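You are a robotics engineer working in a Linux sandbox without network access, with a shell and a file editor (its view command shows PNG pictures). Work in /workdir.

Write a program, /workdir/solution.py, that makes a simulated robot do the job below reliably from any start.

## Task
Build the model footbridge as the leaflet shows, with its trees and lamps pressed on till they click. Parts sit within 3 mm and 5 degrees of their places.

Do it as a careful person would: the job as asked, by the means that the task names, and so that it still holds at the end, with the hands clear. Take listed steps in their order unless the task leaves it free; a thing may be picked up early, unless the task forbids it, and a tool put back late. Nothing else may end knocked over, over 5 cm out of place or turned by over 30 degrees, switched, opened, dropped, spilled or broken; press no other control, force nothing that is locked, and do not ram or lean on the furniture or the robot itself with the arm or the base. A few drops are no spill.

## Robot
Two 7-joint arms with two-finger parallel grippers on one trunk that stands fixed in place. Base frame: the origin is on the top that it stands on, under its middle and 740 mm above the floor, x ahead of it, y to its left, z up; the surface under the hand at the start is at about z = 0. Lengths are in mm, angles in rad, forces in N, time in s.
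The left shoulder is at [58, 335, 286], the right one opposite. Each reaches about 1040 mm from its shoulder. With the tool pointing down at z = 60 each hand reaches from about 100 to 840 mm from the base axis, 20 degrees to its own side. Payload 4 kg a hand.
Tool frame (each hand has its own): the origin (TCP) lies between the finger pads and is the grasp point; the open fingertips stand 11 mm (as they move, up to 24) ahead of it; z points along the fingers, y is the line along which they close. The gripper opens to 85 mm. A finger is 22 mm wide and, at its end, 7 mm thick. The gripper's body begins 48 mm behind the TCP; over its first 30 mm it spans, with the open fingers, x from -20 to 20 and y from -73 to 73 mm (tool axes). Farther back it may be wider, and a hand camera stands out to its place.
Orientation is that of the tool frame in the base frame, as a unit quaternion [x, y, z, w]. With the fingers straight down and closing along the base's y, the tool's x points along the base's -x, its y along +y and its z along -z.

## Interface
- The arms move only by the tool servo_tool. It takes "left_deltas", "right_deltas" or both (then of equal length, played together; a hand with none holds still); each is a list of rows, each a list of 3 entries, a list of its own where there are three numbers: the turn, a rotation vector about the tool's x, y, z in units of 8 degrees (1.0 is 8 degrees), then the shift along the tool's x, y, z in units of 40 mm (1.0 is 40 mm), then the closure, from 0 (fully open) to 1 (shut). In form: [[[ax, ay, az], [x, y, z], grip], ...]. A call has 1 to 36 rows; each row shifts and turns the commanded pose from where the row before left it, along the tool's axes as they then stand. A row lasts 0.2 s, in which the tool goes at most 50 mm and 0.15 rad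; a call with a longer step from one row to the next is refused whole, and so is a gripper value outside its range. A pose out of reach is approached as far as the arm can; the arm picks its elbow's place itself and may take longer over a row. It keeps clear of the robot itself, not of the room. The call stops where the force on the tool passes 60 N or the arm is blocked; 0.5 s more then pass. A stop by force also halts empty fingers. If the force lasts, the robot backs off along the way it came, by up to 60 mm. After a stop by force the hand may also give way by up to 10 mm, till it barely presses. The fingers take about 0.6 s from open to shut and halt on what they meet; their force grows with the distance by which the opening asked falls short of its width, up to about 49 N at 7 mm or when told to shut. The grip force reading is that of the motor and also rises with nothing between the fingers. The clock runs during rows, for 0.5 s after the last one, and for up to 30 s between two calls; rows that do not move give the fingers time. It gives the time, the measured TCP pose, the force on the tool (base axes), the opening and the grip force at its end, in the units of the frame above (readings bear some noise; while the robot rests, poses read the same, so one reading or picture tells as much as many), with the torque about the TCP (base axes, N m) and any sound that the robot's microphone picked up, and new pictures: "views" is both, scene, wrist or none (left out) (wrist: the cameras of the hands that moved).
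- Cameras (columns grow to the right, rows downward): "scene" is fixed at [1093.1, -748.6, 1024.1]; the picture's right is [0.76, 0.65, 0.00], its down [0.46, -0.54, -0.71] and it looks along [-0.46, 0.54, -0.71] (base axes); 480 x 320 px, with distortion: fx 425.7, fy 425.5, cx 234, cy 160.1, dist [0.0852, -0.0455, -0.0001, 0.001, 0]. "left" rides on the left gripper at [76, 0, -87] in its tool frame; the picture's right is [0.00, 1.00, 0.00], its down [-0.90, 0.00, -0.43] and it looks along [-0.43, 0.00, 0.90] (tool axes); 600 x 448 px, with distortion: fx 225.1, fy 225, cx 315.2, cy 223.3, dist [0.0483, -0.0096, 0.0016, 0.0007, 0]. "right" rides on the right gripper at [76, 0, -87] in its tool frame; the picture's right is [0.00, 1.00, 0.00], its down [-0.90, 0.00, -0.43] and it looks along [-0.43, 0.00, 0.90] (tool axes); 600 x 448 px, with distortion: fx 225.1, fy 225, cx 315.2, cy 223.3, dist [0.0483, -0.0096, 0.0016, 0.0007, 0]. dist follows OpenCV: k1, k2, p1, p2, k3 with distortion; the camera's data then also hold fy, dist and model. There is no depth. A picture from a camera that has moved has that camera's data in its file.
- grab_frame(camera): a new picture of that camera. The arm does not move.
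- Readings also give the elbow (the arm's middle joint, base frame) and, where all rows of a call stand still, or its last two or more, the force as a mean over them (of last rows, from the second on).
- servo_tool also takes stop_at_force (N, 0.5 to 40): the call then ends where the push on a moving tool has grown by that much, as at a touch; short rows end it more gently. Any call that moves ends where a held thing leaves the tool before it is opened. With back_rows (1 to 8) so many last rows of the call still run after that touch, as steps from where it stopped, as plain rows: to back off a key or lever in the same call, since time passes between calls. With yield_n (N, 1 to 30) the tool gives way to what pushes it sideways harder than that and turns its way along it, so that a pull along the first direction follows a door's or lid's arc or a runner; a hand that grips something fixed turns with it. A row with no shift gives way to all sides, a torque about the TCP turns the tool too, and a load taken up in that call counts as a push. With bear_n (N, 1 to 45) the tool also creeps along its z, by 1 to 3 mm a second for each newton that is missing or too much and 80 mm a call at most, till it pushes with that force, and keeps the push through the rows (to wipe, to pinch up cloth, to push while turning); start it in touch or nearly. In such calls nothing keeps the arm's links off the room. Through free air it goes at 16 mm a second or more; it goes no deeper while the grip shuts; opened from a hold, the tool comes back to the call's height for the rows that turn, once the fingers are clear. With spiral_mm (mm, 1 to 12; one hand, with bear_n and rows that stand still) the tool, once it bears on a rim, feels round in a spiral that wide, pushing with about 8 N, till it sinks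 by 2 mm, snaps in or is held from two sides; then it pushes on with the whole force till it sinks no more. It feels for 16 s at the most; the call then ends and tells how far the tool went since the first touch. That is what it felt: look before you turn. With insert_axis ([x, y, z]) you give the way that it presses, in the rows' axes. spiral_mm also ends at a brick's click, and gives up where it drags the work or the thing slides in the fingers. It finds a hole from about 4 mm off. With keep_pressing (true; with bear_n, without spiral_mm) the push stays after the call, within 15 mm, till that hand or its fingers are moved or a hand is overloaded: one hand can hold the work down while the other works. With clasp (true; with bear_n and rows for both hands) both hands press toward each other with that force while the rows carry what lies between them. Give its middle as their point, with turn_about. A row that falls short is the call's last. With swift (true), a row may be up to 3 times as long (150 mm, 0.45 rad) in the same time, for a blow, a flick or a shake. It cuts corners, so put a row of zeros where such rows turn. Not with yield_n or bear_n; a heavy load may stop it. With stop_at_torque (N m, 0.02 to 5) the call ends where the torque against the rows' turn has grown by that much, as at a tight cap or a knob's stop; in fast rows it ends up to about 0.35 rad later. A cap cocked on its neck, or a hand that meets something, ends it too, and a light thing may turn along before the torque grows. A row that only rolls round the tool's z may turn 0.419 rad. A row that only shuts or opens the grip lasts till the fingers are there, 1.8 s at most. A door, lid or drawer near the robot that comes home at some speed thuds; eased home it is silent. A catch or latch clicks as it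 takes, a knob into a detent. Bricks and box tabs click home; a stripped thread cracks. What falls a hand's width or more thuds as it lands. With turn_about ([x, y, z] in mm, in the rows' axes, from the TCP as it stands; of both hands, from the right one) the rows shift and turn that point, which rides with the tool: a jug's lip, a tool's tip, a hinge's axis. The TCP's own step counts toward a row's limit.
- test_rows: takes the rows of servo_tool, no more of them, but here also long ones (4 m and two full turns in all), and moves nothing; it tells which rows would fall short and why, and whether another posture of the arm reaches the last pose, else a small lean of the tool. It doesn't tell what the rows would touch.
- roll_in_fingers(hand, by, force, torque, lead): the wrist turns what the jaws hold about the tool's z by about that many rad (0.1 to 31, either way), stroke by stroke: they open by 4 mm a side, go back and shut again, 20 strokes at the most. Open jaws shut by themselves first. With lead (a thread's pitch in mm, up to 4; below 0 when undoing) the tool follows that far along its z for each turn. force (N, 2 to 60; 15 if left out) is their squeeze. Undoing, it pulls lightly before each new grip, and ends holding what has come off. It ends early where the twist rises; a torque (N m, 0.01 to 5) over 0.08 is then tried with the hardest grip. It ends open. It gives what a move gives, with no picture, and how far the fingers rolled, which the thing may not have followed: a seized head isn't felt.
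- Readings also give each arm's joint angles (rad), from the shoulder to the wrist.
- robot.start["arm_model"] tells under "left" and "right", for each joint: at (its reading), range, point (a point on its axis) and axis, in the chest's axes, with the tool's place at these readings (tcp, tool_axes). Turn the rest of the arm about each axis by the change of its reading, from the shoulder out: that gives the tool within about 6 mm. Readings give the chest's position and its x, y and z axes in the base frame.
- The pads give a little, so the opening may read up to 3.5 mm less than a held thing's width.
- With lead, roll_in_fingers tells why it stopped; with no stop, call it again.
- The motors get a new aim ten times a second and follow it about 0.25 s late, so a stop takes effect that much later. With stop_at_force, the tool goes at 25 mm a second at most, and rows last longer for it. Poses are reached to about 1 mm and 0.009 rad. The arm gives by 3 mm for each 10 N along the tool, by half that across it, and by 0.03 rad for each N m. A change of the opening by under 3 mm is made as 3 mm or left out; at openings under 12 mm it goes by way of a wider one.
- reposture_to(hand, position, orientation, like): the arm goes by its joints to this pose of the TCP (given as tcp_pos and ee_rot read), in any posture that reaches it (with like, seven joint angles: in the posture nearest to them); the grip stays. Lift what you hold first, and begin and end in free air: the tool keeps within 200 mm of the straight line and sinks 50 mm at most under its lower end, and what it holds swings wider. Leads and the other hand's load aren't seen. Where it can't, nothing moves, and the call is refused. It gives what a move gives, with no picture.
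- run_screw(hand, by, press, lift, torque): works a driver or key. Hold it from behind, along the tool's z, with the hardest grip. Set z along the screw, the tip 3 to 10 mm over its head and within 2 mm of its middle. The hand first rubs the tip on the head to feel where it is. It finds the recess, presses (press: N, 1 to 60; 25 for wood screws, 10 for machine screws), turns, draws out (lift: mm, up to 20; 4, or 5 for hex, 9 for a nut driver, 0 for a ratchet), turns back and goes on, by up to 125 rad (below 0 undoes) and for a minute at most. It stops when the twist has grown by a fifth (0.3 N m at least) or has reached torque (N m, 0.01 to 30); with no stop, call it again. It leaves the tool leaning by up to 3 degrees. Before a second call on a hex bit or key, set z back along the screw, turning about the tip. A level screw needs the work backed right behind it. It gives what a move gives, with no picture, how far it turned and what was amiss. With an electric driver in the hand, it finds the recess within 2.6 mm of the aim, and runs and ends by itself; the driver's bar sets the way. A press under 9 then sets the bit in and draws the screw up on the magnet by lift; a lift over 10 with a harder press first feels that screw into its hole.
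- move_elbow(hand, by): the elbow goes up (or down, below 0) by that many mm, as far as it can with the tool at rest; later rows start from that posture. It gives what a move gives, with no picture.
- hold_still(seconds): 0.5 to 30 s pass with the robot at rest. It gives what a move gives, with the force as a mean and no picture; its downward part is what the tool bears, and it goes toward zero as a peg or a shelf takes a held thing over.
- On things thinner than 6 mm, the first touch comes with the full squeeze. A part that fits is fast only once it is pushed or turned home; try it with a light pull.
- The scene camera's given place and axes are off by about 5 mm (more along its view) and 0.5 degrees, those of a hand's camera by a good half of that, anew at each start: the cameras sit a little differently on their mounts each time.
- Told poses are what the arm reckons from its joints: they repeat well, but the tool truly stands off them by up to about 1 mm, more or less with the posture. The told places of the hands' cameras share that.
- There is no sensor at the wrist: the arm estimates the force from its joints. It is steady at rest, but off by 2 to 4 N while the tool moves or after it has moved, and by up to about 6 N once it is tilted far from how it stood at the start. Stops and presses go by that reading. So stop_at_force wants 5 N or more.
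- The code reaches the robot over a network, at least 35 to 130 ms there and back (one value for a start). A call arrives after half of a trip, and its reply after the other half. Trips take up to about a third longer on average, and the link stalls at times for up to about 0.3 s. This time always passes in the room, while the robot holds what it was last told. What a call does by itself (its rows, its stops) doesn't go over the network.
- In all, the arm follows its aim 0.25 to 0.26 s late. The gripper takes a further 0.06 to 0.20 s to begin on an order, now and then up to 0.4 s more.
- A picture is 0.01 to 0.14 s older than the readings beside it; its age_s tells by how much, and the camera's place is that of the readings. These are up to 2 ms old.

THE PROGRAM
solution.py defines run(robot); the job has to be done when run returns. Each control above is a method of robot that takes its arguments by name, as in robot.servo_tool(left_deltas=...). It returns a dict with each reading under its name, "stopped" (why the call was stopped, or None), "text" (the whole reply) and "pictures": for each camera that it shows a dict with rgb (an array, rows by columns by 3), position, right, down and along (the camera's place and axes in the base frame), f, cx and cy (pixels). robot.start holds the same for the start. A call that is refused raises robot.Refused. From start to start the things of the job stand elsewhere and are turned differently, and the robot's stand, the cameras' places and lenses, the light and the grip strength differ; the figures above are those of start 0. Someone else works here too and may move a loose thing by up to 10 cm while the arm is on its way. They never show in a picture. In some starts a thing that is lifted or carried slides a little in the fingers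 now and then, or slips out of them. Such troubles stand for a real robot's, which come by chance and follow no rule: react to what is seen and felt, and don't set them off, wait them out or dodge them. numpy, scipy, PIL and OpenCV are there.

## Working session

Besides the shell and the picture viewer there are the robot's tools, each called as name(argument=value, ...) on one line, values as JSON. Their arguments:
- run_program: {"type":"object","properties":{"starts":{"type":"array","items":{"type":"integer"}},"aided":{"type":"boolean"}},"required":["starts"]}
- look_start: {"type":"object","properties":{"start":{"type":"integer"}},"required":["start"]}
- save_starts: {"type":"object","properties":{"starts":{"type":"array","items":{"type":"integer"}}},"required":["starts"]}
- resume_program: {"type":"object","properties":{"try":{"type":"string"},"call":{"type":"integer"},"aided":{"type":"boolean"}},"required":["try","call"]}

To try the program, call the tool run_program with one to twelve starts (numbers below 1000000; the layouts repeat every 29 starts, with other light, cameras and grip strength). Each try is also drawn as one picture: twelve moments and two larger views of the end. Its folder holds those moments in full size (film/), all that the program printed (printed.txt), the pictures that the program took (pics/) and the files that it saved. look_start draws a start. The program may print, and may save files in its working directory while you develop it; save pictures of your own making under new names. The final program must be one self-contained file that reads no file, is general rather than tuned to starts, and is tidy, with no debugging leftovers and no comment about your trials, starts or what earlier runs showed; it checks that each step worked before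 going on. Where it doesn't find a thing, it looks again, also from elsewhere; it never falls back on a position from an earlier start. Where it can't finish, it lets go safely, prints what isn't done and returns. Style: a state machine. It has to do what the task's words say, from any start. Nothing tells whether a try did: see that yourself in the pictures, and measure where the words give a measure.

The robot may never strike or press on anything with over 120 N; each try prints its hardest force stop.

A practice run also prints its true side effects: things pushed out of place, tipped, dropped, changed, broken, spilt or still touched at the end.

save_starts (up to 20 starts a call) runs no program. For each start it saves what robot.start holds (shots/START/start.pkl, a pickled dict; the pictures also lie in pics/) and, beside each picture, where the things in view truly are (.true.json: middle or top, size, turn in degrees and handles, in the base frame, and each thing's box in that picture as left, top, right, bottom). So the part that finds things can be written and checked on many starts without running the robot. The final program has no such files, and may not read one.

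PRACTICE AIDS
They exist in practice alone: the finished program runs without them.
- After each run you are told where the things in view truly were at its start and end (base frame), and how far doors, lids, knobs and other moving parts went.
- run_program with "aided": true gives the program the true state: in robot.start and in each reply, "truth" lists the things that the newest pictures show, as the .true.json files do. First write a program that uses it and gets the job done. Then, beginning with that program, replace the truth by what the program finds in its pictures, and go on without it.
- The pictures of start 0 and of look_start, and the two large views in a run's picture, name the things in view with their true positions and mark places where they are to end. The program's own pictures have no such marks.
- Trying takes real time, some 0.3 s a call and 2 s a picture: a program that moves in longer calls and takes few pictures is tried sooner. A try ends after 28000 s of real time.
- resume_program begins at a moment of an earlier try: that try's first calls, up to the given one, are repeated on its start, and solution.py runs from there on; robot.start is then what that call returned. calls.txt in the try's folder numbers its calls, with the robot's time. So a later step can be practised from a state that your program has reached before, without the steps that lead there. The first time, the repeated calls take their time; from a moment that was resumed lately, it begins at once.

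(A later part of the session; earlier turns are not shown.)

```bash
cd /workdir; cat src/e_arm.py src/f_plan.py
```

```text
# ---------------------------------------------------------------- the arms

OPEN = 85.3


def tool_pose(place, camera_heading):
    """The tool pointing straight down, with its camera on the given side."""
    return shift(place) @ turn(Z, camera_heading) @ frame(np.diag([1.0, -1.0, -1.0]))


def attitude(pose):
    """How the tool leans from straight down, as a rotation vector, and the heading of its camera."""
    lean = aligning(-Z, pose[:3, 2])
    return rotvec(lean), heading(lean[:3, :3].T @ pose[:3, 0])


def sweep(start, end, long_way=False, step=45.0):
    """Poses that lead from one to another, a row apart; the turn about the vertical may go the long way round."""
    (lean, side), (last_lean, last_side) = attitude(start), attitude(end)
    spin = (last_side - side + 180) % 360 - 180
    spin -= 360 * np.sign(spin) * long_way
    angle = 1.15 * np.linalg.norm(last_lean - lean) + np.radians(abs(spin))
    count = int(np.ceil(max(apart(start, end)[0] / step, angle / 0.145, 1e-6)))
    return [twist([*(lean + t * (last_lean - lean)), *(start[:3, 3] + t * (end[:3, 3] - start[:3, 3]))])
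            @ tool_pose((0, 0, 0), side + t * spin) for t in np.arange(1, count + 1) / count]


def at_height(pose, height):
    return shift(0, 0, max(height - pose[2, 3], 0)) @ pose


def rows(path, opening):
    """The rows of servo_tool that lead from a path's first pose along the others."""
    steps = [inverse(a) @ b for a, b in zip(path, path[1:])]
    return [[(rotvec(step) / np.radians(8)).tolist(), (step[:3, 3] / 40).tolist(), 1 - opening / OPEN] for step in steps]


class Chain:
    """The joints of one arm, to foresee how it follows a path; the fence lists balls that its links keep off."""

    def __init__(self, model, chest):
        self.zero, self.limits = np.array(model["at"]), np.array(model["range"])
        self.points = carry(chest, model["point"])
        self.axes = np.array(model["axis"]) @ chest[:3, :3].T
        self.tool = chest @ frame(np.array(model["tool_axes"]).T, model["tcp"])
        self.shoulder = self.points[1]
        self.fence = np.zeros((0, 4))

    def forward(self, joints):
        """The tool's pose, and a point on each joint's axis with that axis."""
        turns = np.tile(np.eye(4), (7, 1, 1))
        turns[:, :3, :3] = Rotation.from_rotvec(self.axes * (joints - self.zero)[:, None]).as_matrix()
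        turns[:, :3, 3] = self.points - np.einsum("nij,nj->ni", turns[:, :3, :3], self.points)
        links = np.array(list(itertools.accumulate(turns, np.matmul)))
        points = np.einsum("nij,nj->ni", links[:, :3, :3], self.points) + links[:, :3, 3]
        return links[-1] @ self.tool, points, np.einsum("nij,nj->ni", links[:, :3, :3], self.axes)

    def solve(self, joints, pose):
        """The posture nearest to the given one that reaches a pose close by, or None."""
        for _ in range(7):
            tool, points, axes = self.forward(joints)
            miss = np.concatenate([(pose - tool)[:3, 3] / 300, rotvec(pose[:3, :3] @ tool[:3, :3].T)])
            if np.abs(miss).max() < 0.004:
                return joints
            rates = np.hstack([np.cross(axes, tool[:3, 3] - points) / 300, axes])
            joints = joints + rates @ np.linalg.solve(rates.T @ rates + 1e-3 * np.eye(6), miss)
        return None

    def links(self, joints):
        """Points along the upper arm and the forearm."""
        shoulder, elbow, wrist = self.forward(joints)[1][1::2]
        return np.vstack([np.linspace(shoulder, elbow, 20), np.linspace(elbow, wrist, 20)])

    def room(self, joints):
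        """How far the joints are from their stops, and the middle of the links from the fence."""
        margins = np.ptp(self.limits, axis=1) / 2 - np.abs(joints - self.limits.mean(1))
        clearances = np.linalg.norm(self.links(joints)[:, None] - self.fence[:, :3], axis=2) - self.fence[:, 3]
        return np.array([min(margins.min(), joints[3] - 0.24), clearances.min(initial=np.inf)])

    def follows(self, joints, path):
        """Whether the arm gets along a path by the least joint motion, with no joint running out."""
        least = np.minimum((0.04, 52), self.room(joints) - (0.02, 2))
        for pose in path:
            joints = self.solve(joints, pose)
            if joints is None or np.any(self.room(joints) < least):
                return False
        return True


class Arm:
    """One arm with its gripper and camera; tool is the measured pose and aim the commanded one."""

    def __init__(self, robot, hand):
        self.robot, self.hand, self.side = robot, hand, 1 if hand == "left" else -1
        start = robot.start
        self.chain = Chain(start["arm_model"][hand], frame(np.array(start["chest axes"]).T, start["chest position"]))
        self.home = shift(self.chain.shoulder * [1, 1, 0]) @ tool_pose((345, 180 * self.side, 330), 0)
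        self.home_joints = np.array([-0.48, 0.2, 0, 1.6, 0, 1.34, 0.48])
        self.opening, self.sounds = OPEN, ""
        self.read(start)
        self.mount = Mount(start["pictures"][hand], self.tool)

    def read(self, reply):
        hand = self.hand
        self.aim = self.tool = frame(Rotation.from_quat(reply[hand + "_ee_rot"]).as_matrix(), reply[hand + "_tcp_pos"])
        self.joints = np.array(reply[hand + "_joint angles"])
        self.width = reply[hand + "_width"]
        self.stopped = reply.get("stopped")
        self.sounds += str(reply.get("heard", ""))

    @property
    def body(self):
        return gripper_shape(round(self.width), True), self.tool

    def posture_at(self, pose):
        """The joint angles with which the arm would reach a pose from its home, or None."""
        joints = self.home_joints
        for between in sweep(self.home, pose)[::-3][::-1]:
            joints = self.chain.solve(joints, between)
            if joints is None:
                return None
        joints = (joints + np.pi) % (2 * np.pi) - np.pi
        return joints if np.all(self.chain.room(joints) > (0.14, 64)) else None

    def take_home_posture(self):
        """Goes home by the joints, which also sets the elbow back over the hand."""
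        try:
            self.read(self.robot.reposture_to(hand=self.hand, position=self.home[:3, 3].tolist(),
                                              orientation=Rotation.from_matrix(self.home[:3, :3]).as_quat().tolist(),
                                              like=self.home_joints.tolist()))
        except self.robot.Refused:
            return False
        return not self.stopped

    def can_run(self, path):
        """Whether the robot itself expects to reach every pose of a path."""
        poses = path[::-(len(path) // 36 + 1)][::-1]
        try:
            reply = self.robot.test_rows(**{self.hand + "_deltas": rows([self.aim, *poses], self.opening)})
        except self.robot.Refused:
            return False
        return "fall short" not in reply["text"]

    def move(self, path, opening=None, rest=0, **options):
        """Runs along a path and rests there for some rows; tells whether it got through without a stop."""
        if opening is not None:
            self.opening = float(np.clip(opening, 0, OPEN))
        path = [self.aim, *path]
        path += path[-1:] * rest
        for first in range(0, len(path) - 1, 36):
            stretch = path[first:first + 37]
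            self.read(self.robot.servo_tool(**{self.hand + "_deltas": rows(stretch, self.opening)}, **options))
            distance, angle = apart(self.tool, stretch[-1])
            if self.stopped or distance > 10 or angle > 3:
                return False
            if distance < 1.5 and angle < 1:
                self.aim = blend(stretch[-1], self.tool, 0.3)
        return True

    def steer(self, pose, opening=None, step=25):
        return self.move(sweep(self.aim, pose, step=step), opening, rest=2)

    def grip(self, opening):
        self.move([], opening, rest=3)

    def feel(self, way, force, step):
        """Shifts the tool by a vector till it meets something with a force; tells whether it did."""
        start = self.aim
        if self.move(sweep(start, shift(way) @ start, step=step), stop_at_force=force):
            return False
        on_line = shift(unit(way) * ((self.tool - start)[:3, 3] @ unit(way))) @ start
        if apart(on_line, self.tool)[0] < 1.5:
            self.aim = blend(on_line, self.tool, 0.3)
        return True

    def bear(self, force, **options):
        """Presses straight down for a while."""
        self.move([], rest=10, bear_n=force, insert_axis=(-self.aim[2, :3]).tolist(), **options)

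    @property
    def heard_click(self):
        return "click" in self.sounds or "snap" in self.sounds

    def view(self, picture=None):
        picture = picture or self.robot.grab_frame(camera=self.hand)["pictures"][self.hand]
        return View(picture, self.mount, self.tool, self.width)


# ---------------------------------------------------------------- planning

BITES = ((11, 0), (6, 8), (3, 25))
SPREADS, RELEASES = ((9, 0), (5, 10), (3, 30)), ((4, 0), (2.5, 15))
MOST_LEAN = 62
QUICK, PATIENT, BOLD = 1, 4, 10


def lean(tool):
    return angle_between(tool[:3, 2], -Z)


class Grasp:
    """A way to hold a part: its pose in the tool frame and the width between the pads."""

    def __init__(self, kind, held, width, cost, seats):
        self.held, self.width, self.cost, self.seats = held, width, cost, seats
        self.standoff = fingertip(width) - carry(held, kind.shape.corners)[:, 2].min() + 18


def grasps(kind, pose):
    """The ways to pinch a part at this pose that don't lean the tool too far, the cheapest first."""
    found = []
    twins, signs = (kind.twins, (1,)) if kind.is_round else (kind.twins[:1], (1, -1))
    for pinch in kind.pinches:
        for degrees, twin, sign, (bite, shallow) in itertools.product(pinch.angles, twins, signs, BITES):
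            along, across = -turn(pinch.axis, degrees)[:3, 2], sign * pinch.axis
            tool = twin @ frame(np.stack([np.cross(across, along), across, along], 1),
                                pinch.point + (bite - fingertip(pinch.width)) * along)
            leaning = lean(pose @ tool)
            if leaning < MOST_LEAN:
                cost = pinch.cost + shallow + leaning ** 2 / 100
                found.append(Grasp(kind, inverse(tool), pinch.width, cost, degrees in pinch.seating))
    return sorted(found, key=lambda grasp: grasp.cost)


def squared(kind, pose, across):
    """The same pose told the plainest way: a beam or truss right side up, a round part with its y level."""
    if kind is BEAM and pose[2, 2] < -0.5:
        return pose @ shift(2 * kind.shape.middle) @ turn(Y, 180)
    if not kind.is_round:
        return pose @ turn(Z, 180) if kind is TRUSS and pose[2, 1] < -0.5 else pose
    axis = pose[:3, 2]
    level = unit(np.cross(axis, Z) if abs(axis[2]) < 0.95 else across - (across @ axis) * axis)
    return frame(np.stack([np.cross(level, axis), level, axis], 1), pose[:3, 3])


class Transfer:
    """A planned move of one part: into a place of the model, or without one to a spot on the bench."""

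    def __init__(self, part, arm, grasp, spreads, cost, place, end):
        self.part, self.arm, self.grasp, self.cost, self.place, self.end = part, arm, grasp, cost, place, end
        self.opening, self.release = (min(grasp.width + 2 * spread, OPEN) for spread in spreads)
        self.held, self.origin, self.marks, self.tries = grasp.held, part.pose, None, 0
        self.depth = place.depth if place else 0

    def goal(self, world):
        """Where the part is to end; with a place, end only tells which way round."""
        return world.target(self.place) @ self.end if self.place else self.end

    def before(self):
        """The tool's pose from which the open hand moves in on the part."""
        return self.part.pose @ inverse(self.held) @ shift(0, 0, -self.grasp.standoff)

    def hover(self, world, height=14):
        """The tool's pose that holds the part so high over the tips of its pegs."""
        return shift(0, 0, self.depth + height) @ self.goal(world) @ inverse(self.held)

    def offset(self, world):
        """How far the held part is beside its goal, and how high over it."""
        middle = self.part.kind.shape.middle
        x, y, z = carry(self.arm.tool @ self.held, middle) - carry(self.goal(world), middle)
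        return np.hypot(x, y), z


class Planner:
    """Chooses grasps, spots and routes that keep the hands and their loads clear of everything else.

    Its patience tells how many routes it tries. When it is BOLD, the robot judges what the arms can reach.
    """

    def __init__(self, world, arms):
        self.world, self.arms = world, arms
        self.failures, self.patience = [], QUICK

    def fence_in(self):
        """Keeps each arm's links off the leaflet's upper edge, the robot's post and the other arm at its home."""
        for arm, other in itertools.permutations(self.arms):
            lines = ((carry(self.world.leaflet, np.linspace(*LEAFLET_RIDGE, 24)), 0), (np.outer(range(0, 900, 30), Z), 20),
                     (other.chain.links(other.home_joints), 55))
            arm.chain.fence = np.array([[*point, radius] for points, radius in lines for point in points])

    def shun(self, arm, tool):
        """Makes a pose that has failed dearer."""
        self.failures.append((arm, tool))

    def hand_room(self, part, pose, grasp, spreads):
        """The best spread of the fingers for a grasp of the part at a pose, with its cost; None if there's no room."""
        tool, floors, things = pose @ inverse(grasp.held), self.world.floors(), self.world.things(part)
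        shut = gripper_shape(grasp.width, True)
        if gap(shut, tool, floors, 2) < 1.2 or gap(shut, tool, things, 3) < 2:
            return None
        options = []
        for spread, cost in spreads:
            shape = gripper_shape(min(grasp.width + 2 * spread, 85), True)
            ways = [tool @ shift(0, 0, -back) for back in np.linspace(0, grasp.standoff, 4)]
            room = min(gap(shape, way, things, 8) for way in ways)
            if room > 2 and all(gap(shape, way, floors + [(part.kind.shape, pose)], 2) > 1.2 for way in ways):
                options.append((cost + 4 * (8 - room), spread))
                if room > 6:
                    break
        return min(options, default=None)

    def shaft_cost(self, part, pose, grasp):
        """The cost of what a loaded hand would brush on the upright way to or from a pose."""
        things, hand = self.world.things(part), gripper_shape(grasp.width, True)
        lifts = [shift(0, 0, rise) @ pose for rise in (14, 28, 45, 70, 100)]
        brushed = max(overlap(part.kind.shape, lift, things) for lift in lifts)
        return 10 * brushed + 10 * (3 - min(gap(hand, lift @ inverse(grasp.held), things, 3) for lift in lifts))

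    def visit(self, arm, part, pose, grasp, spreads):
        """What it costs an arm to hold the part at a pose: cost, finger spread and wrist angle; or None."""
< truncated lines 313-315 >
...      room = (joints is not None or self.patience == BOLD) and self.hand_room(part, pose, grasp, spreads)
        if not room:
            return None
        ways_out = at_height(shift(0, 0, 30) @ tool, 150), tool @ shift(0, 0, -grasp.standoff)
        if joints is not None and all(arm.chain.follows(joints, sweep(tool, far)) for far in ways_out):
            strain, wrist = 20 * max(0.8 - joints[3], 0), joints[6]
        elif self.patience == BOLD:
            strain, wrist = 30, 0
        else:
            return None
        shunned = sum(other is arm and np.less(apart(tool, failed), (10, 12)).all() for other, failed in self.failures)
        return room[0] + self.shaft_cost(part, pose, grasp) + strain + 25 * shunned, room[1], wrist

    def cheapest(self, offers, leads_on=None):
        """The best transfer among offers of (least cost, part, arm, grasp, place, end), or None.

        leads_on is asked with the part at the end, and tells whether the job can go on from there.
        """
        queue = sorted((offer[0], number, []) for number, offer in enumerate(offers))
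        pickups, dead_ends, blocked = {}, set(), []
        while queue and len(dead_ends) < 20:
            cost, number, visits = heapq.heappop(queue)
            part, arm, grasp, place, end = offers[number][1:]
            if id(end) in dead_ends or blocked.count(arm) > 3 * self.patience or not pickups.get((arm, grasp), True):
                continue
            if len(visits) < 2:
                if (arm, grasp) not in pickups:
                    pickups[arm, grasp] = self.visit(arm, part, part.pose, grasp, SPREADS)
                visit = pickups[arm, grasp]
                if visits:
                    visit = self.visit(arm, part, self.world.target(place) @ end if place else end, grasp, RELEASES)
                if visit:
                    wrist_turn = sum(abs(visit[2] - other[2]) for other in visits)
                    heapq.heappush(queue, (cost + visit[0] + wrist_turn - 1, number, visits + [visit]))
                continue
            transfer = Transfer(part, arm, grasp, [visit[1] for visit in visits], cost, place, end)
            actual, part.pose = part.pose, end
            goes_on = leads_on is None or leads_on()
            part.pose = actual
            if not goes_on:
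                dead_ends.add(id(end))
                continue
            fetch = self.way_to_part(transfer)
            if not fetch:
                pickups[arm, grasp] = None
            elif self.way_to_goal(transfer, fetch):
                return transfer
            blocked.append(arm)
        return None

    def way_to_part(self, transfer):
        """A route from the arm's home to its grasp, or None."""
        arm, tool = transfer.arm, transfer.part.pose @ inverse(transfer.held)
        if self.patience < BOLD:
            return next(self.routes(arm, arm.home_joints, arm.home, transfer.before(), None, 25 * self.patience), None)
        paths = itertools.islice(self.routes(arm, None, arm.home, transfer.before(), None, 100), 4)
        return next(filter(arm.can_run, (path + [tool] for path in paths)), None)

    def way_to_goal(self, transfer, fetch):
        """A route for the held part from where it lies to its goal, or None."""
        arm, tool, end = transfer.arm, transfer.part.pose @ inverse(transfer.held), transfer.hover(self.world)
        if self.patience < BOLD:
            return next(self.routes(arm, arm.posture_at(tool), tool, end, transfer, 25 * self.patience), None)
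        paths = itertools.islice(self.routes(arm, None, tool, end, transfer, 100), 4)
        return next((path for path in paths if arm.can_run(fetch + path)), None)

    def arms_for(self, *points):
        """The arms that may reach all the points, each with a cost that grows with the stretch."""
        stretches = [(arm, max(np.linalg.norm((point - arm.chain.shoulder)[:2]) for point in points)) for arm in self.arms]
        return [(arm, stretch / 50) for arm, stretch in stretches if stretch < 860]

    def seating(self, part, places):
        """The best transfer of a part straight into one of the places."""
        ways = [(grasp.cost + 2 * lean(inverse(grasp.held)) + 6 * (part.kind is STAIR and grasp.held[0, 0] > 0), grasp)
                for grasp in grasps(part.kind, part.pose) if grasp.seats]
        return self.cheapest([(cost + stretch, part, arm, grasp, place, twin) for place in places
                              for arm, stretch in self.arms_for(part.middle, self.world.target(place)[:3, 3])
                              for cost, grasp in ways for twin in part.kind.twins])

    def spots(self, part, toward):
        """Roomy points on the project board or the baseboard, near the way from a part toward a point."""
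        world, reach = self.world, min(part.kind.shape.radius, 32)
        grids = [(world.board, 400, 160, 0), (world.baseboard, 70, 70, 150)]
        spots = [(np.linalg.norm(point - part.middle) / 2 + np.linalg.norm(point - toward) + cost, point)
                 for pose, long, wide, cost in grids
                 for point in carry(pose, list(itertools.product(np.arange(reach + 15 - long, long - reach - 10, 15),
                                                                 np.arange(reach + 15 - wide, wide - reach - 10, 15), [0])))]
        room, obstacles, chosen = Shape().lathe([(reach + 18, 3), (reach + 18, 90)]).finish(), world.obstacles(part), []
        for cost, point in sorted(spots, key=lambda spot: spot[0]):
            if all(np.linalg.norm(point - other) > 55 for _, other in chosen) and gap(room, shift(point), obstacles, 2) > 1:
                chosen.append((cost / 10, point))
                if len(chosen) == 6:
                    break
        return chosen

    def staging(self, part, toward, rests, leads_on=None):
        """The best transfer of a part to a free spot, where it comes to lie in one of the given ways; a truss, flat."""
        kind, offers = part.kind, []
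        spots, ways, obstacles = self.spots(part, toward), grasps(kind, part.pose), self.world.obstacles(part)
        for rest in kind.rests[1:] if kind is TRUSS else rests:
            rest = shift(-carry(rest, kind.shape.middle) * [1, 1, 0] - kind.lowest(rest) * Z) @ rest
            leans = [(grasp, lean(rest @ inverse(grasp.held))) for grasp in ways]
            for (far, point), degrees in itertools.product(spots, range(0, 360, 30)):
                end = shift(point) @ turn(Z, degrees + heading(self.world.baseboard[:3, 0])) @ rest
                if kind.shape.radius < 60 or gap(kind.shape, shift(0, 0, 5) @ end, obstacles, 5) > 4:
                    offers += [(far + stretch + grasp.cost + leaning ** 2 / 100, part, arm, grasp, None, end)
                               for arm, stretch in self.arms_for(part.middle, point)
                               for grasp, leaning in leans if leaning < MOST_LEAN]
        return self.cheapest(offers, leads_on)

    def first_move(self, part, places, stagings):
        """The first transfer of a way that brings a part into one of the places by so many stagings."""
        if stagings == 0:
            return self.seating(part, places)
        rests = part.kind.rests[:1] if stagings == 1 else part.kind.rests
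        return self.staging(part, self.world.target(places[0])[:3, 3], rests,
                            lambda: self.first_move(part, places, stagings - 1))

    def can_take(self, part):
        return any(self.visit(arm, part, part.pose, grasp, SPREADS)
                   for grasp in grasps(part.kind, part.pose) for arm, _ in self.arms_for(part.middle))

    def rescue(self, part):
        """A transfer of a part that the growing bridge would hem in, or None."""
        later = Planner(self.world.foreseen(part.kind), self.arms)
        if later.can_take(part):
            return None
        return self.staging(part, part.middle, part.kind.rests, lambda: later.can_take(part))

    def next_transfer(self, places, patience):
        """A part goes straight in if it can; else it is stood up or brought nearer first."""
        world, self.patience = self.world, patience
        for part in world.loose():
            part.pose = squared(part.kind, part.pose, world.baseboard[:3, 1])
        parts = world.loose(places[0].kind)
        urgent = next(filter(None, (self.rescue(part) for part in world.loose() if part not in parts)), None)
        for stagings in range(3):
            transfers = [urgent] if urgent else list(filter(None, (self.first_move(part, places, stagings) for part in parts)))
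            if transfers:
                return min(transfers, key=lambda transfer: transfer.cost)
        return None

    def making_way(self, part):
        """A transfer that takes the nearest neighbour away from a part that its neighbours hem in, or None."""
        rooms = {other: gap(other.kind.shape, other.pose, [(part.kind.shape, part.pose)], 80)
                 for other in self.world.loose() if other is not part}
        near, cleared = [other for other in sorted(rooms, key=rooms.get) if rooms[other] < 80], copy.copy(self.world)
        cleared.parts = [other for other in cleared.parts if other not in near]
        if not Planner(cleared, self.arms).can_take(part):
            return None
        asides = (self.staging(other, other.middle + 130 * unit((other.middle - part.middle) * [1, 1, 0]), other.kind.rests)
                  for other in near)
        return next(filter(None, asides), None)

    def dragging(self, part):
        """An arm, the pose of its shut hand on top of a low part, and a shift that frees the part; or None."""
        world, shape, pose, hand = self.world, part.kind.shape, part.pose, gripper_shape(0, True)
        column = part.middle + np.outer(np.arange(20, -20, -0.5), Z)
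        top = column[np.argmax(shape.distance(carry(inverse(pose), column)) < 0)]
        for length, degrees in itertools.product((25, 50, 90), range(0, 360, 30)):
            way = length * turn(Z, degrees)[:3, 0]
            moved, steps = Part(part.kind, shift(way) @ pose), [shift(share * way) for share in (0.3, 0.65, 1)]
            after = copy.copy(world)
            after.parts = [moved if other is part else other for other in world.parts]
            if (world.is_on_table(moved.middle) and all(overlap(shape, step @ pose, world.obstacles(part)) < 1 for step in steps)
                    and Planner(after, self.arms).can_take(moved)):
                for (arm, _), side in itertools.product(self.arms_for(top, top + way), range(0, 360, 90)):
                    tool = tool_pose(top + fingertip(0) * Z, side)
                    if all(gap(hand, step @ tool, world.things(part), 4) > 3 and arm.posture_at(step @ tool) is not None
                           for step in [np.eye(4), *steps]):
                        return arm, tool, way
        return None

    def putting_down(self, transfer):
        """The transfer of a held part to a free spot where it can stand, else back to where it came from; or None."""
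        part, arm, shape = transfer.part, transfer.arm, transfer.part.kind.shape
        grasp = Grasp(part.kind, transfer.held, transfer.grasp.width, 0, False)
        upright = frame(transfer.goal(self.world)[:3, :3])
        upright = shift(-carry(upright, shape.middle) * [1, 1, 0] - part.kind.lowest(upright) * Z) @ upright
        spots = [] if part.kind is TRUSS else self.spots(part, part.middle)
        ends = (shift(point) @ turn(Z, degrees) @ upright for degrees in (0, 45, -45, 90, -90, 180) for _, point in spots)
        free = (end for end in ends
                if gap(shape, end, self.world.things(part), 5) > 4 and self.visit(arm, part, end, grasp, RELEASES))
        for end in itertools.chain(free, [transfer.origin]):
            aside = copy.copy(transfer)
            aside.place, aside.end, aside.depth = None, end, 10
            if any(self.routes(arm, arm.joints, arm.aim, aside.hover(self.world), aside, 25)):
                return aside
        return None

    def way_out(self, arm, pose):
        """Corners drawn by chance that lead from a pose: up, and on toward the arm's easy reach, more upright."""
        random, (tilt, side) = self.world.random, attitude(pose)
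        easy = arm.home[:3, 3] * [1, random.uniform(0, 1), 1] + random.normal(0, 70, 3)
        place = [*(pose[:2, 3] + random.random() * (easy - pose[:3, 3])[:2]), random.uniform(200, 380)]
        return [pose, shift(0, 0, 20 + 200 * random.random() ** 3) @ pose,
                twist([*(tilt * random.random() ** 2), *place]) @ tool_pose((0, 0, 0), side + random.normal(0, 20))]

    def routes(self, arm, joints, start, end, transfer, detours):
        """Paths that keep the hand and a transfer's part clear: the lowest arches, then some detours.

        With joints, only those that the arm can follow from that posture are given.
        """
        others = [(other.body[0], other.home) for other in self.arms if other is not arm]
        obstacles = self.world.obstacles(*([transfer.part] if transfer else [])) + others
        bodies = [(gripper_shape(85, True), np.eye(4))]
        if transfer:
            bodies = [(gripper_shape(transfer.grasp.width, True), np.eye(4)), (transfer.part.kind.shape, transfer.held)]
        hang = max(pose[2, 3] - carry(pose @ offset, shape.corners)[:, 2].min()
                   for pose in (start, end) for shape, offset in bodies)

        def through(corners, long_way):
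            legs = [sweep(a, b, long_way and i == len(corners) // 2 - 1) for i, (a, b) in enumerate(zip(corners, corners[1:]))]
            aloft = (pose for leg in [corners[1:2]] + legs[1:-1] for pose in leg)
            if all(gap(shape, pose @ offset, obstacles, 16) > 15 for pose in aloft for shape, offset in bodies):
                return sum(legs, [])
            return None

        arches = (next(filter(None, (through([start, at_height(start, height), at_height(end, height), end], long_way)
                                     for height in np.arange(hang + (75 if transfer else 125), 420, 15))), None)
                  for long_way in (False, True))
        others = (through(self.way_out(arm, start) + self.way_out(arm, end)[::-1], i % 3 == 2) for i in range(detours))
        return (path for path in itertools.chain(arches, others) if path and (joints is None or arm.chain.follows(joints, path)))

    def viewpoint(self, arm, point, side, distance):
        """A pose from which the hand's camera, turned to a side, sees a point; None if the arm has none."""
        across = np.cross(unit((point - arm.chain.shoulder) * [1, 1, 0]), Z)
        for farther, leaning in itertools.product((0, 45, 90), (0, 15, 30, -20, -35)):
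            pose = shift(point) @ turn(across, leaning) @ tool_pose((distance + farther) * Z, side)
            if gap(arm.body[0], pose, self.world.obstacles(), 25) > 20 and arm.posture_at(pose) is not None:
                return pose
        return None
```

```bash
cd /workdir; cat src/g_job.py
```

```text
# ---------------------------------------------------------------- the job

# Stops of a hand's tour over its half of the bench: along the baseboard, away from the robot, height, camera side.
TOUR = ((40, 10, 120, 180), (330, -10, 175, 180), (430, 50, 175, -90), (310, 50, 175, -90), (200, 50, 175, -90),
        (60, 0, 120, -90), (70, 0, 120, 0), (150, -20, 175, 0), (340, 130, 175, 0))
MOST_SETBACKS, MOST_TOURS = 14, 6


class State(Enum):
    LOCATE = auto()
    SURVEY = auto()
    STEADY = auto()
    CHOOSE = auto()
    FREE = auto()
    APPROACH = auto()
    GRASP = auto()
    CARRY = auto()
    ALIGN = auto()
    SEAT = auto()
    PRESS = auto()
    RELEASE = auto()
    CHECK = auto()
    SET_ASIDE = auto()
    SEARCH = auto()
    RESURVEY = auto()
    INSPECT = auto()
    TRUE_UP = auto()
    FINISH = auto()
    DONE = auto()


class Builder:
    """The state machine. Each state is a method that does its work and gives the next state."""

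    def __init__(self, robot):
        self.robot, self.world = robot, World()
        self.arms = [Arm(robot, hand) for hand in ("right", "left")]
        self.planner = Planner(self.world, self.arms)
        self.transfer = None
        self.setbacks = self.tours = self.inspections = 0

    def run(self):
        state = State.LOCATE
        while state is not State.DONE:
            state = getattr(self, state.name.lower())()

    # -------------------------------------------- helpers

    def setback(self, reason, state):
        """Goes on with a state after something has failed, unless too much has."""
        print("Setback:", reason)
        self.setbacks += 1
        return state if self.setbacks < MOST_SETBACKS else State.FINISH

    def lost(self, reason):
        self.world.forget(self.transfer.part)
        return self.setback(f"the {self.transfer.part.kind.name} {reason}", State.SEARCH)

    def has_slipped_out(self):
        job = self.transfer
        job.part.pose = job.arm.tool @ job.held
        if job.arm.width > max(job.grasp.width - 8, 2.5):
            return False
        job.arm.grip(job.release)
        self.world.levels = [*self.world.levels[:4], GROUND]
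        return True

    def drive(self, arm, end, opening, transfer=None, any_posture=False):
        """Takes the first route to a pose that the robot expects to manage; tells whether the hand got there."""
        paths = self.planner.routes(arm, None if any_posture else arm.joints, arm.aim, end, transfer, 400)
        path = next(filter(arm.can_run, itertools.islice(paths, 30 if any_posture else 4)), None)
        return bool(path) and arm.move(path, opening, rest=3)

    def park(self, arm):
        """Brings an empty hand home; only high over everything is its arm set right by the joints."""
        if apart(arm.tool, arm.home)[0] > 20 and not self.drive(arm, arm.home, OPEN):
            self.drive(arm, arm.home, OPEN, any_posture=True) or self.drive(arm, at_height(arm.aim, 300), OPEN, any_posture=True)
        if arm.tool[2, 3] > 290 and np.abs(arm.joints - arm.home_joints).max() > 0.35:
            arm.take_home_posture()
        return apart(arm.tool, arm.home)[0] <= 20

    def travel(self, arm, end, opening=None, transfer=None):
        """Brings a hand to a pose over everything that is in the way, with the other hand parked."""
        if not all(self.park(other) for other in self.arms if other is not arm):
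            return False
        if self.drive(arm, end, opening, transfer):
            return True
        if transfer is None and self.park(arm) and self.drive(arm, end, opening):
            return True
        return self.planner.patience == BOLD and self.drive(arm, end, opening, transfer, any_posture=True)

    def withdraw(self):
        """Opens the fingers round the part, and takes the hand back the way it came."""
        job = self.transfer
        job.arm.grip(job.release)
        job.arm.steer(job.arm.aim @ shift(0, 0, -job.grasp.standoff), step=12)

    def try_again(self, reason):
        """Lifts a part that didn't go home; after three tries it is gripped anew."""
        job = self.transfer
        job.tries += 1
        job.arm.steer(shift(0, 0, job.depth + 14 - job.offset(self.world)[1]) @ job.arm.aim, step=4)
        return self.setback(f"the {job.part.kind.name} {reason}", State.ALIGN if job.tries < 3 else State.SET_ASIDE)

    def nearest_arms(self, point):
        return sorted(self.arms, key=lambda arm: np.linalg.norm(arm.chain.shoulder - point))

    def look_at(self, arm, point, side, distance):
        """A list of the view of a point, which is empty if the hand can't get there."""
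        pose = self.planner.viewpoint(arm, point, side, distance)
        return [arm.view()] if pose is not None and self.travel(arm, pose, OPEN) else []

    def pinch(self, point, width, way):
        """Closes a hand across the baseboard with its fingertips at a point of it, draws that along a vector and lets go.

        Gives a list of the view from there afterward, which is empty if no hand can get there.
        """
        world, hand = self.world, gripper_shape(width + 16, True)
        for arm, side in itertools.product(self.nearest_arms(carry(world.baseboard, point)), (0, 180)):
            over = tool_pose(point + (fingertip(width) + 30) * Z, side)
            if (gap(hand, shift(0, 0, -30) @ world.baseboard @ over, world.things(), 3) > 2
                    and self.travel(arm, world.baseboard @ over, width + 16) and world.track_baseboard([arm.view()])):
                arm.steer(world.baseboard @ over)
                if not arm.feel(-30 * Z, 7, 4):
                    arm.grip(width - 3)
                    start = arm.tool
                    arm.feel(way, 12, 3)
                    arm.grip(width + 16)
                    world.move_baseboard(shift((arm.tool - start)[:3, 3]) @ world.baseboard)
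                arm.steer(shift(0, 0, 90) @ arm.aim)
                return [arm.view()]
        return []

    def drag(self, arm, tool, way):
        """Presses the shut fingers on a low part and draws it along a vector; tells whether they met it."""
        if not self.travel(arm, shift(0, 0, 20) @ tool, 0):
            arm.grip(OPEN)
            return False
        has_met = arm.feel(-34 * Z, 6, 2)
        if has_met:
            arm.move(sweep(arm.aim, shift(way) @ arm.aim, step=3), bear_n=8)
        arm.steer(shift(0, 0, 40) @ arm.aim)
        arm.grip(OPEN)
        return has_met

    def tour(self, arm):
        """Views of an arm's half of the bench; each further tour stops at other points."""
        bench, stray = facing_robot(self.world.baseboard), min(self.tours, 3) * np.array([25, 25, 0, 20])
        stops = TOUR + self.world.random.uniform(-1, 1, np.shape(TOUR)) * stray
        return [view for along, away, distance, side in stops
                for view in self.look_at(arm, carry(bench, (along * arm.side, -away, 0)),
                                         heading(-bench[:3, 1]) + side * arm.side, distance)]

    # -------------------------------------------- states that look

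    def locate(self):
        """Finds the baseboard roughly, from where the hands stand and with the fixed camera."""
        scene = self.robot.grab_frame(camera="scene")["pictures"]["scene"]
        views = [arm.view() for arm in self.arms] + [View(scene, Mount(scene))]
        self.world.baseboard = find_flat(BASEBOARD, views, self.world.random, GROUND - 14)
        for arm in self.arms[::-1]:
            arm.take_home_posture()
        return State.SURVEY if self.world.baseboard is not None else self.setback("no baseboard in sight", State.LOCATE)

    def survey(self):
        """Each hand tours its half of the bench; its views set its camera right and show where the things are."""
        world, views = self.world, []
        for arm in self.arms:
            seen = self.tour(arm)
            if len(seen) < 4 or not world.calibrate(seen):
                self.tours += 1
                return self.setback("the baseboard isn't where it seemed", State.LOCATE)
            views += seen
        self.tours += 1
        if not world.find_bench(views):
            return self.setback("the bench wasn't made out", State.SURVEY)
        self.planner.fence_in()
        world.find_missing(views)
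        return State.STEADY

    def search(self):
        """Looks from all sides at the points where parts were lost."""
        world, views = self.world, []
        while world.traces:
            point = world.traces.pop()
            views += [view for side in (180, 90, 0, -90) for view in self.look_at(self.nearest_arms(point)[0], point, side, 150)]
        world.review(views)
        world.find_missing(views)
        return State.CHOOSE

    def resurvey(self):
        """Tours the whole bench again."""
        world = self.world
        if self.tours >= MOST_TOURS:
            return State.FINISH
        views = [view for arm in self.arms for view in self.tour(arm)]
        self.tours += 1
        if not (world.track_baseboard(views) or world.refind_baseboard(views)):
            return self.setback("the baseboard is lost", State.RESURVEY)
        world.review(views)
        world.find_missing(views)
        world.traces.clear()
        return State.CHOOSE

    def inspect(self):
        """Looks the finished model over; a part that has left its place is put back."""
        world, views = self.world, []
        self.inspections += 1
        for end in (1, -1):
            point = carry(world.baseboard, (125 * end, 0, 60))
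            views += [view for side in (-90, 0, 90) for view in self.look_at(
                self.nearest_arms(point)[0], point, heading(end * world.baseboard[:3, 0]) + side, 110)]
        if not (world.track_baseboard(views) or world.refind_baseboard(views)):
            return self.setback("the baseboard is lost", State.RESURVEY)
        views = world.anchored(views)
        if world.sway(views) > 2 and self.inspections < 3:
            return State.TRUE_UP
        for part in world.built()[::-1]:
            support = world.refit(part, views, 2, 1.5)
            if support is None or part.place.has_clicked or any(place.part for place in world.borne_by(part.place)):
                continue
            if support < 0.25:
                world.forget(part)
            elif not world.sits_in(part, part.place):
                world.take_out(part)
        return State.CHOOSE if world.open_places() and self.inspections < 4 else State.FINISH

    # -------------------------------------------- states that set the model right

    def steady(self):
        """Draws a baseboard that hangs over the project board's rim back onto it, by the pegs of a pier."""
        world = self.world
        for end in (1, -1):
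            way = world.way_onto_board()
            views = self.pinch((105 * end, 0, 2.5), 40, way) if way is not None else []
            if views and not (world.track_baseboard(views, (10, 6, 4, 3, 2, 2)) or world.refind_baseboard(views)):
                return self.setback("the baseboard is lost", State.RESURVEY)
        return State.CHOOSE

    def true_up(self):
        """Stands leaning trusses upright, by closing the fingers on the middle cross beam where it belongs."""
        self.pinch((0, 0, 118), 58, 0 * Z)
        return State.INSPECT

    # -------------------------------------------- states that move a part

    def choose(self):
        world, places = self.world, self.world.open_places()
        if world.traces:
            return State.SEARCH
        if not places:
            return State.INSPECT
        self.transfer = self.planner.next_transfer(places, QUICK) or self.planner.next_transfer(places, PATIENT)
        if self.transfer is None and all(self.park(arm) for arm in self.arms):
            self.transfer = self.planner.next_transfer(places, BOLD)
        return State.APPROACH if self.transfer else State.FREE

    def free(self):
        """Parts that can't be taken are looked for anew; every other time, a neighbour goes aside or one is dragged."""
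        world, planner, kind = self.world, self.planner, self.world.open_places()[0].kind
        parts, planner.patience = world.loose(kind), PATIENT
        if self.setbacks % 2:
            self.transfer = next(filter(None, map(planner.making_way, parts)), None)
            if self.transfer:
                return self.setback(f"the {kind.name} is hemmed in", State.APPROACH)
            any(self.drag(*plan) for plan in map(planner.dragging, parts) if plan)
        for part in parts:
            world.forget(part)
        return self.setback(f"no {kind.name} is to be had", State.SEARCH if parts else State.RESURVEY)

    def approach(self):
        """Brings the open hand before the part, and measures it from there."""
        world, job = self.world, self.transfer
        arm, part = job.arm, job.part
        if not self.travel(arm, job.before(), max(job.opening, 60)):
            self.planner.shun(arm, part.pose @ inverse(job.held))
            return self.setback(f"the {part.kind.name} wasn't reached", State.CHOOSE)
        views, screens = [arm.view()], world.screens(part)
        starts = [shift(aside * arm.tool[:3, 1]) @ part.pose for aside in (0, -2, 2)]
        fits = [settle(part.kind, views, start, [TABLE_TOP, BOARD_TOP, GROUND], screens) for start in starts]
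        pose = best_borne_out(views, part.kind.shape, fits, screens)
        if edge_support(views, part.kind.shape, pose, screens)[0] < 0.38:
            return self.lost("isn't where it was")
        distance, angle = part.kind.mismatch(pose, part.pose)
        part.pose = pose
        world.review(views, part)
        if world.traces or distance > 5 or angle > 8:
            return self.setback("things have moved", State.CHOOSE)
        return State.GRASP

    def grasp(self):
        """Moves in on the part, grips it, looks how it sits, and lifts it."""
        job = self.transfer
        arm, part, shape, screens = job.arm, job.part, job.part.kind.shape, self.world.screens(job.part)
        tool, job.origin = part.pose @ inverse(job.held), part.pose
        arm.steer(job.before(), job.opening)
        if arm.feel((tool - arm.aim)[:3, 3], 8, 4) and apart(arm.tool, tool)[0] > 2.5:
            arm.steer(job.before(), step=12)
            self.planner.shun(arm, tool)
            return self.lost("was not free to be taken")
        arm.move([], job.grasp.width + 3.5, rest=1)
        arm.grip(0)
        view = arm.view()
        job.held = fit_hold(view, shape, inverse(arm.tool) @ part.pose, screens)
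        if abs(arm.width - job.grasp.width) > 4.5 or hold_support(view, shape, job.held, screens) < 0.3:
            self.withdraw()
            self.planner.shun(arm, tool)
            return self.lost("was missed")
        job.marks = Marks(view, shape, job.held, screens)
        arm.move(sweep(arm.aim, shift(0, 0, 21) @ arm.aim, step=5))
        return self.lost("slipped out") if self.has_slipped_out() else State.CARRY

    def carry(self):
        job = self.transfer
        arrived = self.travel(job.arm, job.hover(self.world), transfer=job)
        if self.has_slipped_out():
            return self.lost("slipped out")
        if not arrived:
            self.planner.shun(job.arm, job.hover(self.world, -job.depth))
            return self.setback("the way was blocked", State.SET_ASIDE)
        return State.ALIGN

    def align(self):
        """Measures the held part and its place in one picture, and brings the one over the other."""
        world, job = self.world, self.transfer
        arm, part, view, screens = job.arm, job.part, job.arm.view(), world.screens(job.part)
        job.held, has_slid = job.marks.follow(view, job.held, screens, world.random)
        if self.has_slipped_out():
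            return self.lost("slipped out")
        if job.place and hold_support(view, part.kind.shape, job.held, screens) < 0.3:
            return self.setback(f"the {part.kind.name} can't be made out in the hand", State.SET_ASIDE)
        if job.place and not world.track_baseboard([view]):
            arm.steer(shift(0, 0, 90) @ arm.aim)
            part.pose = arm.tool @ job.held
            found = world.refind_baseboard([arm.view()])
            return self.setback("the baseboard has moved", State.CARRY if found else State.SET_ASIDE)
        for holder in dict(job.place.holds if job.place else ()):
            world.refit(holder.part, [view], (0.4, 0.02, 0.2), (0.1, 0.4, 0.05))
        if has_slid:
            grasp = Grasp(part.kind, job.held, job.grasp.width, 0, True)
            fits = not job.place or self.planner.visit(arm, part, job.goal(world), grasp, RELEASES)
            return self.setback(f"the {part.kind.name} slid in the fingers", State.CARRY if fits else State.SET_ASIDE)
        arm.steer(job.hover(world, 3))
        return State.SEAT

    def seat(self):
        """Lowers the part till it bears; on a rim it is lifted and tried again, then with a feel for the hole."""
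        world, job = self.world, self.transfer
        arm, rim = job.arm, job.depth - 3.5
        arm.sounds = ""
        arm.feel(-(job.depth + 12) * Z, 7, 1.5)
        if self.has_slipped_out():
            return self.lost("slipped out")
        if not job.place:
            return State.RELEASE
        if job.offset(world)[1] > rim and job.tries > 0:
            arm.bear(10, spiral_mm=2 + job.tries)
        height = job.offset(world)[1]
        if job.place.needs_click and (height < 3.3 or arm.heard_click):
            return State.PRESS
        if not job.place.needs_click and height < rim:
            if height > 1.8:
                arm.feel(-(height + 8) * Z, 18, 1.0)
            if job.offset(world)[1] < 1.8 or job.tries > 0:
                return State.RELEASE
        return self.try_again("stood on a rim")

    def press(self):
        """Presses a tree or a lamp on, harder each time, till it clicks or gives way in the fingers."""
        job = self.transfer
        arm, start = job.arm, job.arm.tool
        for force in (20, 30, 40, 45):
            if arm.heard_click or apart(arm.tool, start)[0] > 4:
                break
            if force < 45:
                arm.feel(-(4 + 0.45 * force) * Z, force, 1.0)
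            else:
                arm.bear(force)
        job.place.has_clicked = arm.heard_click
        return State.RELEASE if job.place.has_clicked else self.try_again("didn't click")

    def release(self):
        job = self.transfer
        job.part.pose = job.arm.tool @ job.held
        self.withdraw()
        job.arm.grip(max(job.release, 60))
        return State.CHECK

    def check(self):
        """Looks whether the part stays where it was let go; one that is to carry others is measured from two sides."""
        world, job = self.world, self.transfer
        arm, part, place, views = job.arm, job.part, job.place, [job.arm.view()]
        if place and not world.track_baseboard(views):
            world.refind_baseboard(views)
        part.pose = job.goal(world)
        if place and world.borne_by(place):
            side = attitude(arm.tool)[1]
            for swing in sorted((-90, 90), key=lambda swing: abs(arm.joints[6] - np.radians(swing))):
                views += world.anchored(self.look_at(arm, part.middle, side + swing, 90)) if len(views) < 2 else []
            for holder in dict(place.holds):
                world.refit(holder.part, views, (0.4, 0.1, 0.3), (0.6, 0.5, 0.2))
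        support = world.refit(part, views, (2, 1, 2), (1.5, 1.5, 0.7)) or 0
        if not (place and place.has_clicked):
            if support < 0.35:
                return self.lost("didn't stay")
            if place and not world.sits_in(part, place):
                return self.setback(f"the {part.kind.name} isn't home", State.CHOOSE)
        if place:
            world.build_in(part, place)
            self.setbacks = 0
        return State.CHOOSE

    def set_aside(self):
        """Puts the held part down, so that it can be gripped anew."""
        job = self.transfer
        job.part.pose = job.arm.tool @ job.held
        aside = self.planner.putting_down(job)
        if aside:
            self.transfer = aside
            return State.CARRY
        job.arm.feel(-400 * Z, 7, 4)
        job.place, job.end = None, job.arm.tool @ job.held
        return State.RELEASE

    def finish(self):
        """Sets down what a hand still holds, takes both hands away, and tells how far the job got."""
        for arm in self.arms:
            if arm.opening == 0:
                arm.feel(-400 * Z, 7, 4)
                self.withdraw()
            self.park(arm)
        undone = [place.kind.name for place in self.world.places if not place.is_done]
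        print("Not in place: " + ", ".join(undone) if undone else "The footbridge is built.")
        return State.DONE


def run(robot):
    Builder(robot).run()
```

```bash
cd /workdir; sed -n 1,60p runs/018_start40/log.txt | cut -c1-200; echo ...; sed -n 205,232p runs/018_start40/log.txt | cut -c1-260
```

```text
LOCATE
  view 0 right
  view 1 left
  t7.9 l tcp[410.  508.  329.8] w85.3 g0 F[0. 0. 1.]  
  t14.1 r tcp[ 408.4 -513.7  329.9] w85.3 g0 F[2. 0. 1.]  
SURVEY
  t19.3 r tcp[ 593.9 -247.4  201.9] w85.3 g0 F[ 1. -0.  2.]  
  view 2 right
  t27.3 r tcp[ 708.3 -276.4  202.5] w85.3 g0 F[1. 1. 1.]  
  t28.2 r tcp[ 708.3 -276.4  202.6] w85.3 g0 F[0. 1. 1.]  
  view 3 right
  t30.6 r tcp[ 623.4 -192.   201.9] w85.3 g0 F[2. 0. 2.]  
  view 4 right
  t33.0 r tcp[ 545.2 -114.4  202.8] w85.3 g0 F[ 1. -0.  1.]  
  view 5 right
  t35.5 r tcp[410.4 -51.  148. ] w85.3 g0 F[ 3. -0.  3.]  
  view 6 right
  t39.5 r tcp[417.5 -58.  148.2] w85.3 g0 F[ 1. -0.  2.]  
  view 7 right
  t41.9 r tcp[ 461.  -128.8  203.1] w85.3 g0 F[1. 0. 2.]  
  view 8 right
  t44.9 r tcp[ 701.2 -155.5  203.1] w85.3 g0 F[-0.  0.  2.]  
  view 9 right
  calibrate True 8 [-0.58 -0.54  1.39] r[-0.05 -0.01 -0.04] [371.3 -10.5  28. ] e[ -0.   0. 135.]
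  t49.4 r tcp[ 409.2 -513.8  329.5] w85.3 g0 F[ 3. -0.  0.]  
  t54.5 l tcp[351.   23.8 149. ] w85.3 g0 F[ 1.  3. -1.]  
  view 10 left
  t57.5 l tcp[160.5 164.2 191.8] w85.3 g0 F[0. 1. 1.]  
  view 11 left
  t62.5 l tcp[202.3 331.9 170.9] w85.3 g0 F[ 1. -2. -1.]  
  view 12 left
  t65.2 l tcp[236.6 209.5 192.2] w85.3 g0 F[ 0.  1. -0.]  
  view 13 left
  t67.5 l tcp[264.7 166.3 203. ] w85.3 g0 F[ 0.  2. -1.]  
  view 14 left
  t70.1 l tcp[328.9  32.3 147.9] w85.3 g0 F[ 0.  2. -0.]  
  view 15 left
  t74.1 l tcp[321.8  39.2 148.2] w85.3 g0 F[1. 1. 1.]  
  view 16 left
  t76.4 l tcp[250.8  81.9 203.1] w85.3 g0 F[2. 0. 0.]  
  view 17 left
  t79.4 l tcp[282.  319.9 192.1] w85.3 g0 F[ 1. -2.  1.]  
  view 18 left
  calibrate True 9 [ 1.02  1.9  -0.38] r[-0.22 -0.34 -0.27] [372.4 -10.5  28. ] e[ -0.    0.  135.2]
  part deck [481.3  99.7  19.5] [  0.    0.  134.9] 0.67 c0.91
  part truss [ 626.1 -194.5   54.7] [  -0.   -0. -135.] 0.65 c0.77
  part truss [ 665.1 -233.5   54.7] [  -0.   -0. -135.] 0.66 c0.88
  part pier [233.7 226.3  36.1] [ -0.    0.  -44.9] 0.59 c0.71
  part pier [157.2 295.4  36.1] [  -0.     0.  -113.2] 0.50 c0.71
  part stair [115.1  78.5  31.7] [ -1.6 -12.5  51.4] 0.56 c0.94
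  part stair [  0.1 229.3  28.9] [ 20.2  -0.2 -91.6] 0.61 c0.82
  part tree [201.2 348.1  27.2] [ 90.  -88.3 -85.1] 0.64 c0.73
  part tree [314.6 350.1  27.2] [  90.   -87.2 -121.9] 0.58 c0.77
  part cross beam [ 498.1 -234.9   16.5] [ 0.  -0.  52.4] 0.77 c0.79
  part cross beam [654.4   6.6  16.5] [   0.     0.  -121.5] 0.80 c0.94
  part cross beam [704.7 -55.   16.5] [   0.     0.  -136.4] 0.77 c0.96
  cpu 59 s
STEADY
  way onto board None
  way onto board None
...
SEAT
  t269.8 l tcp[372.9 -10.1  86.3] w56.7 g36 F[ 2.  2. -1.] off [-0.27 -0.67  0.21] 0.21 stopped in row 14 (left hand): touch 
RELEASE
  t271.2 l tcp[372.8 -10.1  86.3] w65.9 g0 F[ 1.  2. -2.]  
  t272.7 l tcp[371.8 -10.4 117. ] w65.9 g0 F[ 0.  2. -4.]  
  t273.9 l tcp[371.7 -10.4 116.9] w65.9 g0 F[ 1.  2. -4.]  
CHECK
  view 36 left
  baseboard [372.2 -10.6  28.1] e[ -0.1   0.1 135.2] support 0.77 798
  t277.9 l tcp[371.8 -10.7 161.4] w85.3 g0 F[ 1.  1. -3.]  
  view 37 left
  baseboard [371.8 -10.2  27.8] e[ -0.1  -0.  135.2] support 0.75 1896
  refit pier [105.2  -0.3  -0.2] e[ 0.2 -0.2 -0.2] support 0.47
  refit pier [-105.3    0.6    0. ] e[ 0.4  0.4 -0. ] support None
  refit deck [-0.1 -0.5 36.2] e[ 0.7 -0.1  0.1] support 0.72
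CHOOSE
  plan stair [115.  79.  32.] right place [156.8 145.2  12. ] e[  0.    0.  -74.8] cost 27 width 34 open 52/42 lean 3/15 cam 51/-75 tcp in part [17.2   0.   35.96]
  cpu 18 s
APPROACH
  t300.9 l tcp[410.2 507.9 330.8] w85.3 g0 F[-0. -0. -2.]  
  t303.7 r tcp[ 315.2 -299.2  273.3] w61.5 g5 F[ 7. -3.  7.] stopped in row 10 (right hand): the arm was blocked (hand on something outside) 
  NO DRIVE right [124.3  93.1 104.8] e[178.4   2.5  51. ] [-0.06 -0.11 -0.47  2.11  0.28  1.12 -0.04] {}
  t307.4 r tcp[ 407.5 -515.   322.8] w85.3 g0 F[2. 0. 2.]  
  t311.1 r tcp[ 299.  -224.4  269.1] w66.8 g14 F[ 3. -2.  6.] stopped in row 12 (right hand): the force on the tool passed its limit at 85 N (the readings are from after the stop) 
  NO DRIVE right [124.3  93.1 104.8] e[178.4   2.5  51. ] [ 0.05 -0.12 -0.5   2.1   0.13  1.07 -0.2 ] {}
  SETBACK the stair wasn't reached
CHOOSE
  plan stair [115.  79.  32.] left place [156.8 145.2  12. ] e[  0.    0.  -14.8] cost 75 width 40 open 58/48 lean 18/15 cam -37/-105 tcp in part [10.   -3.03 42.6 ]
```

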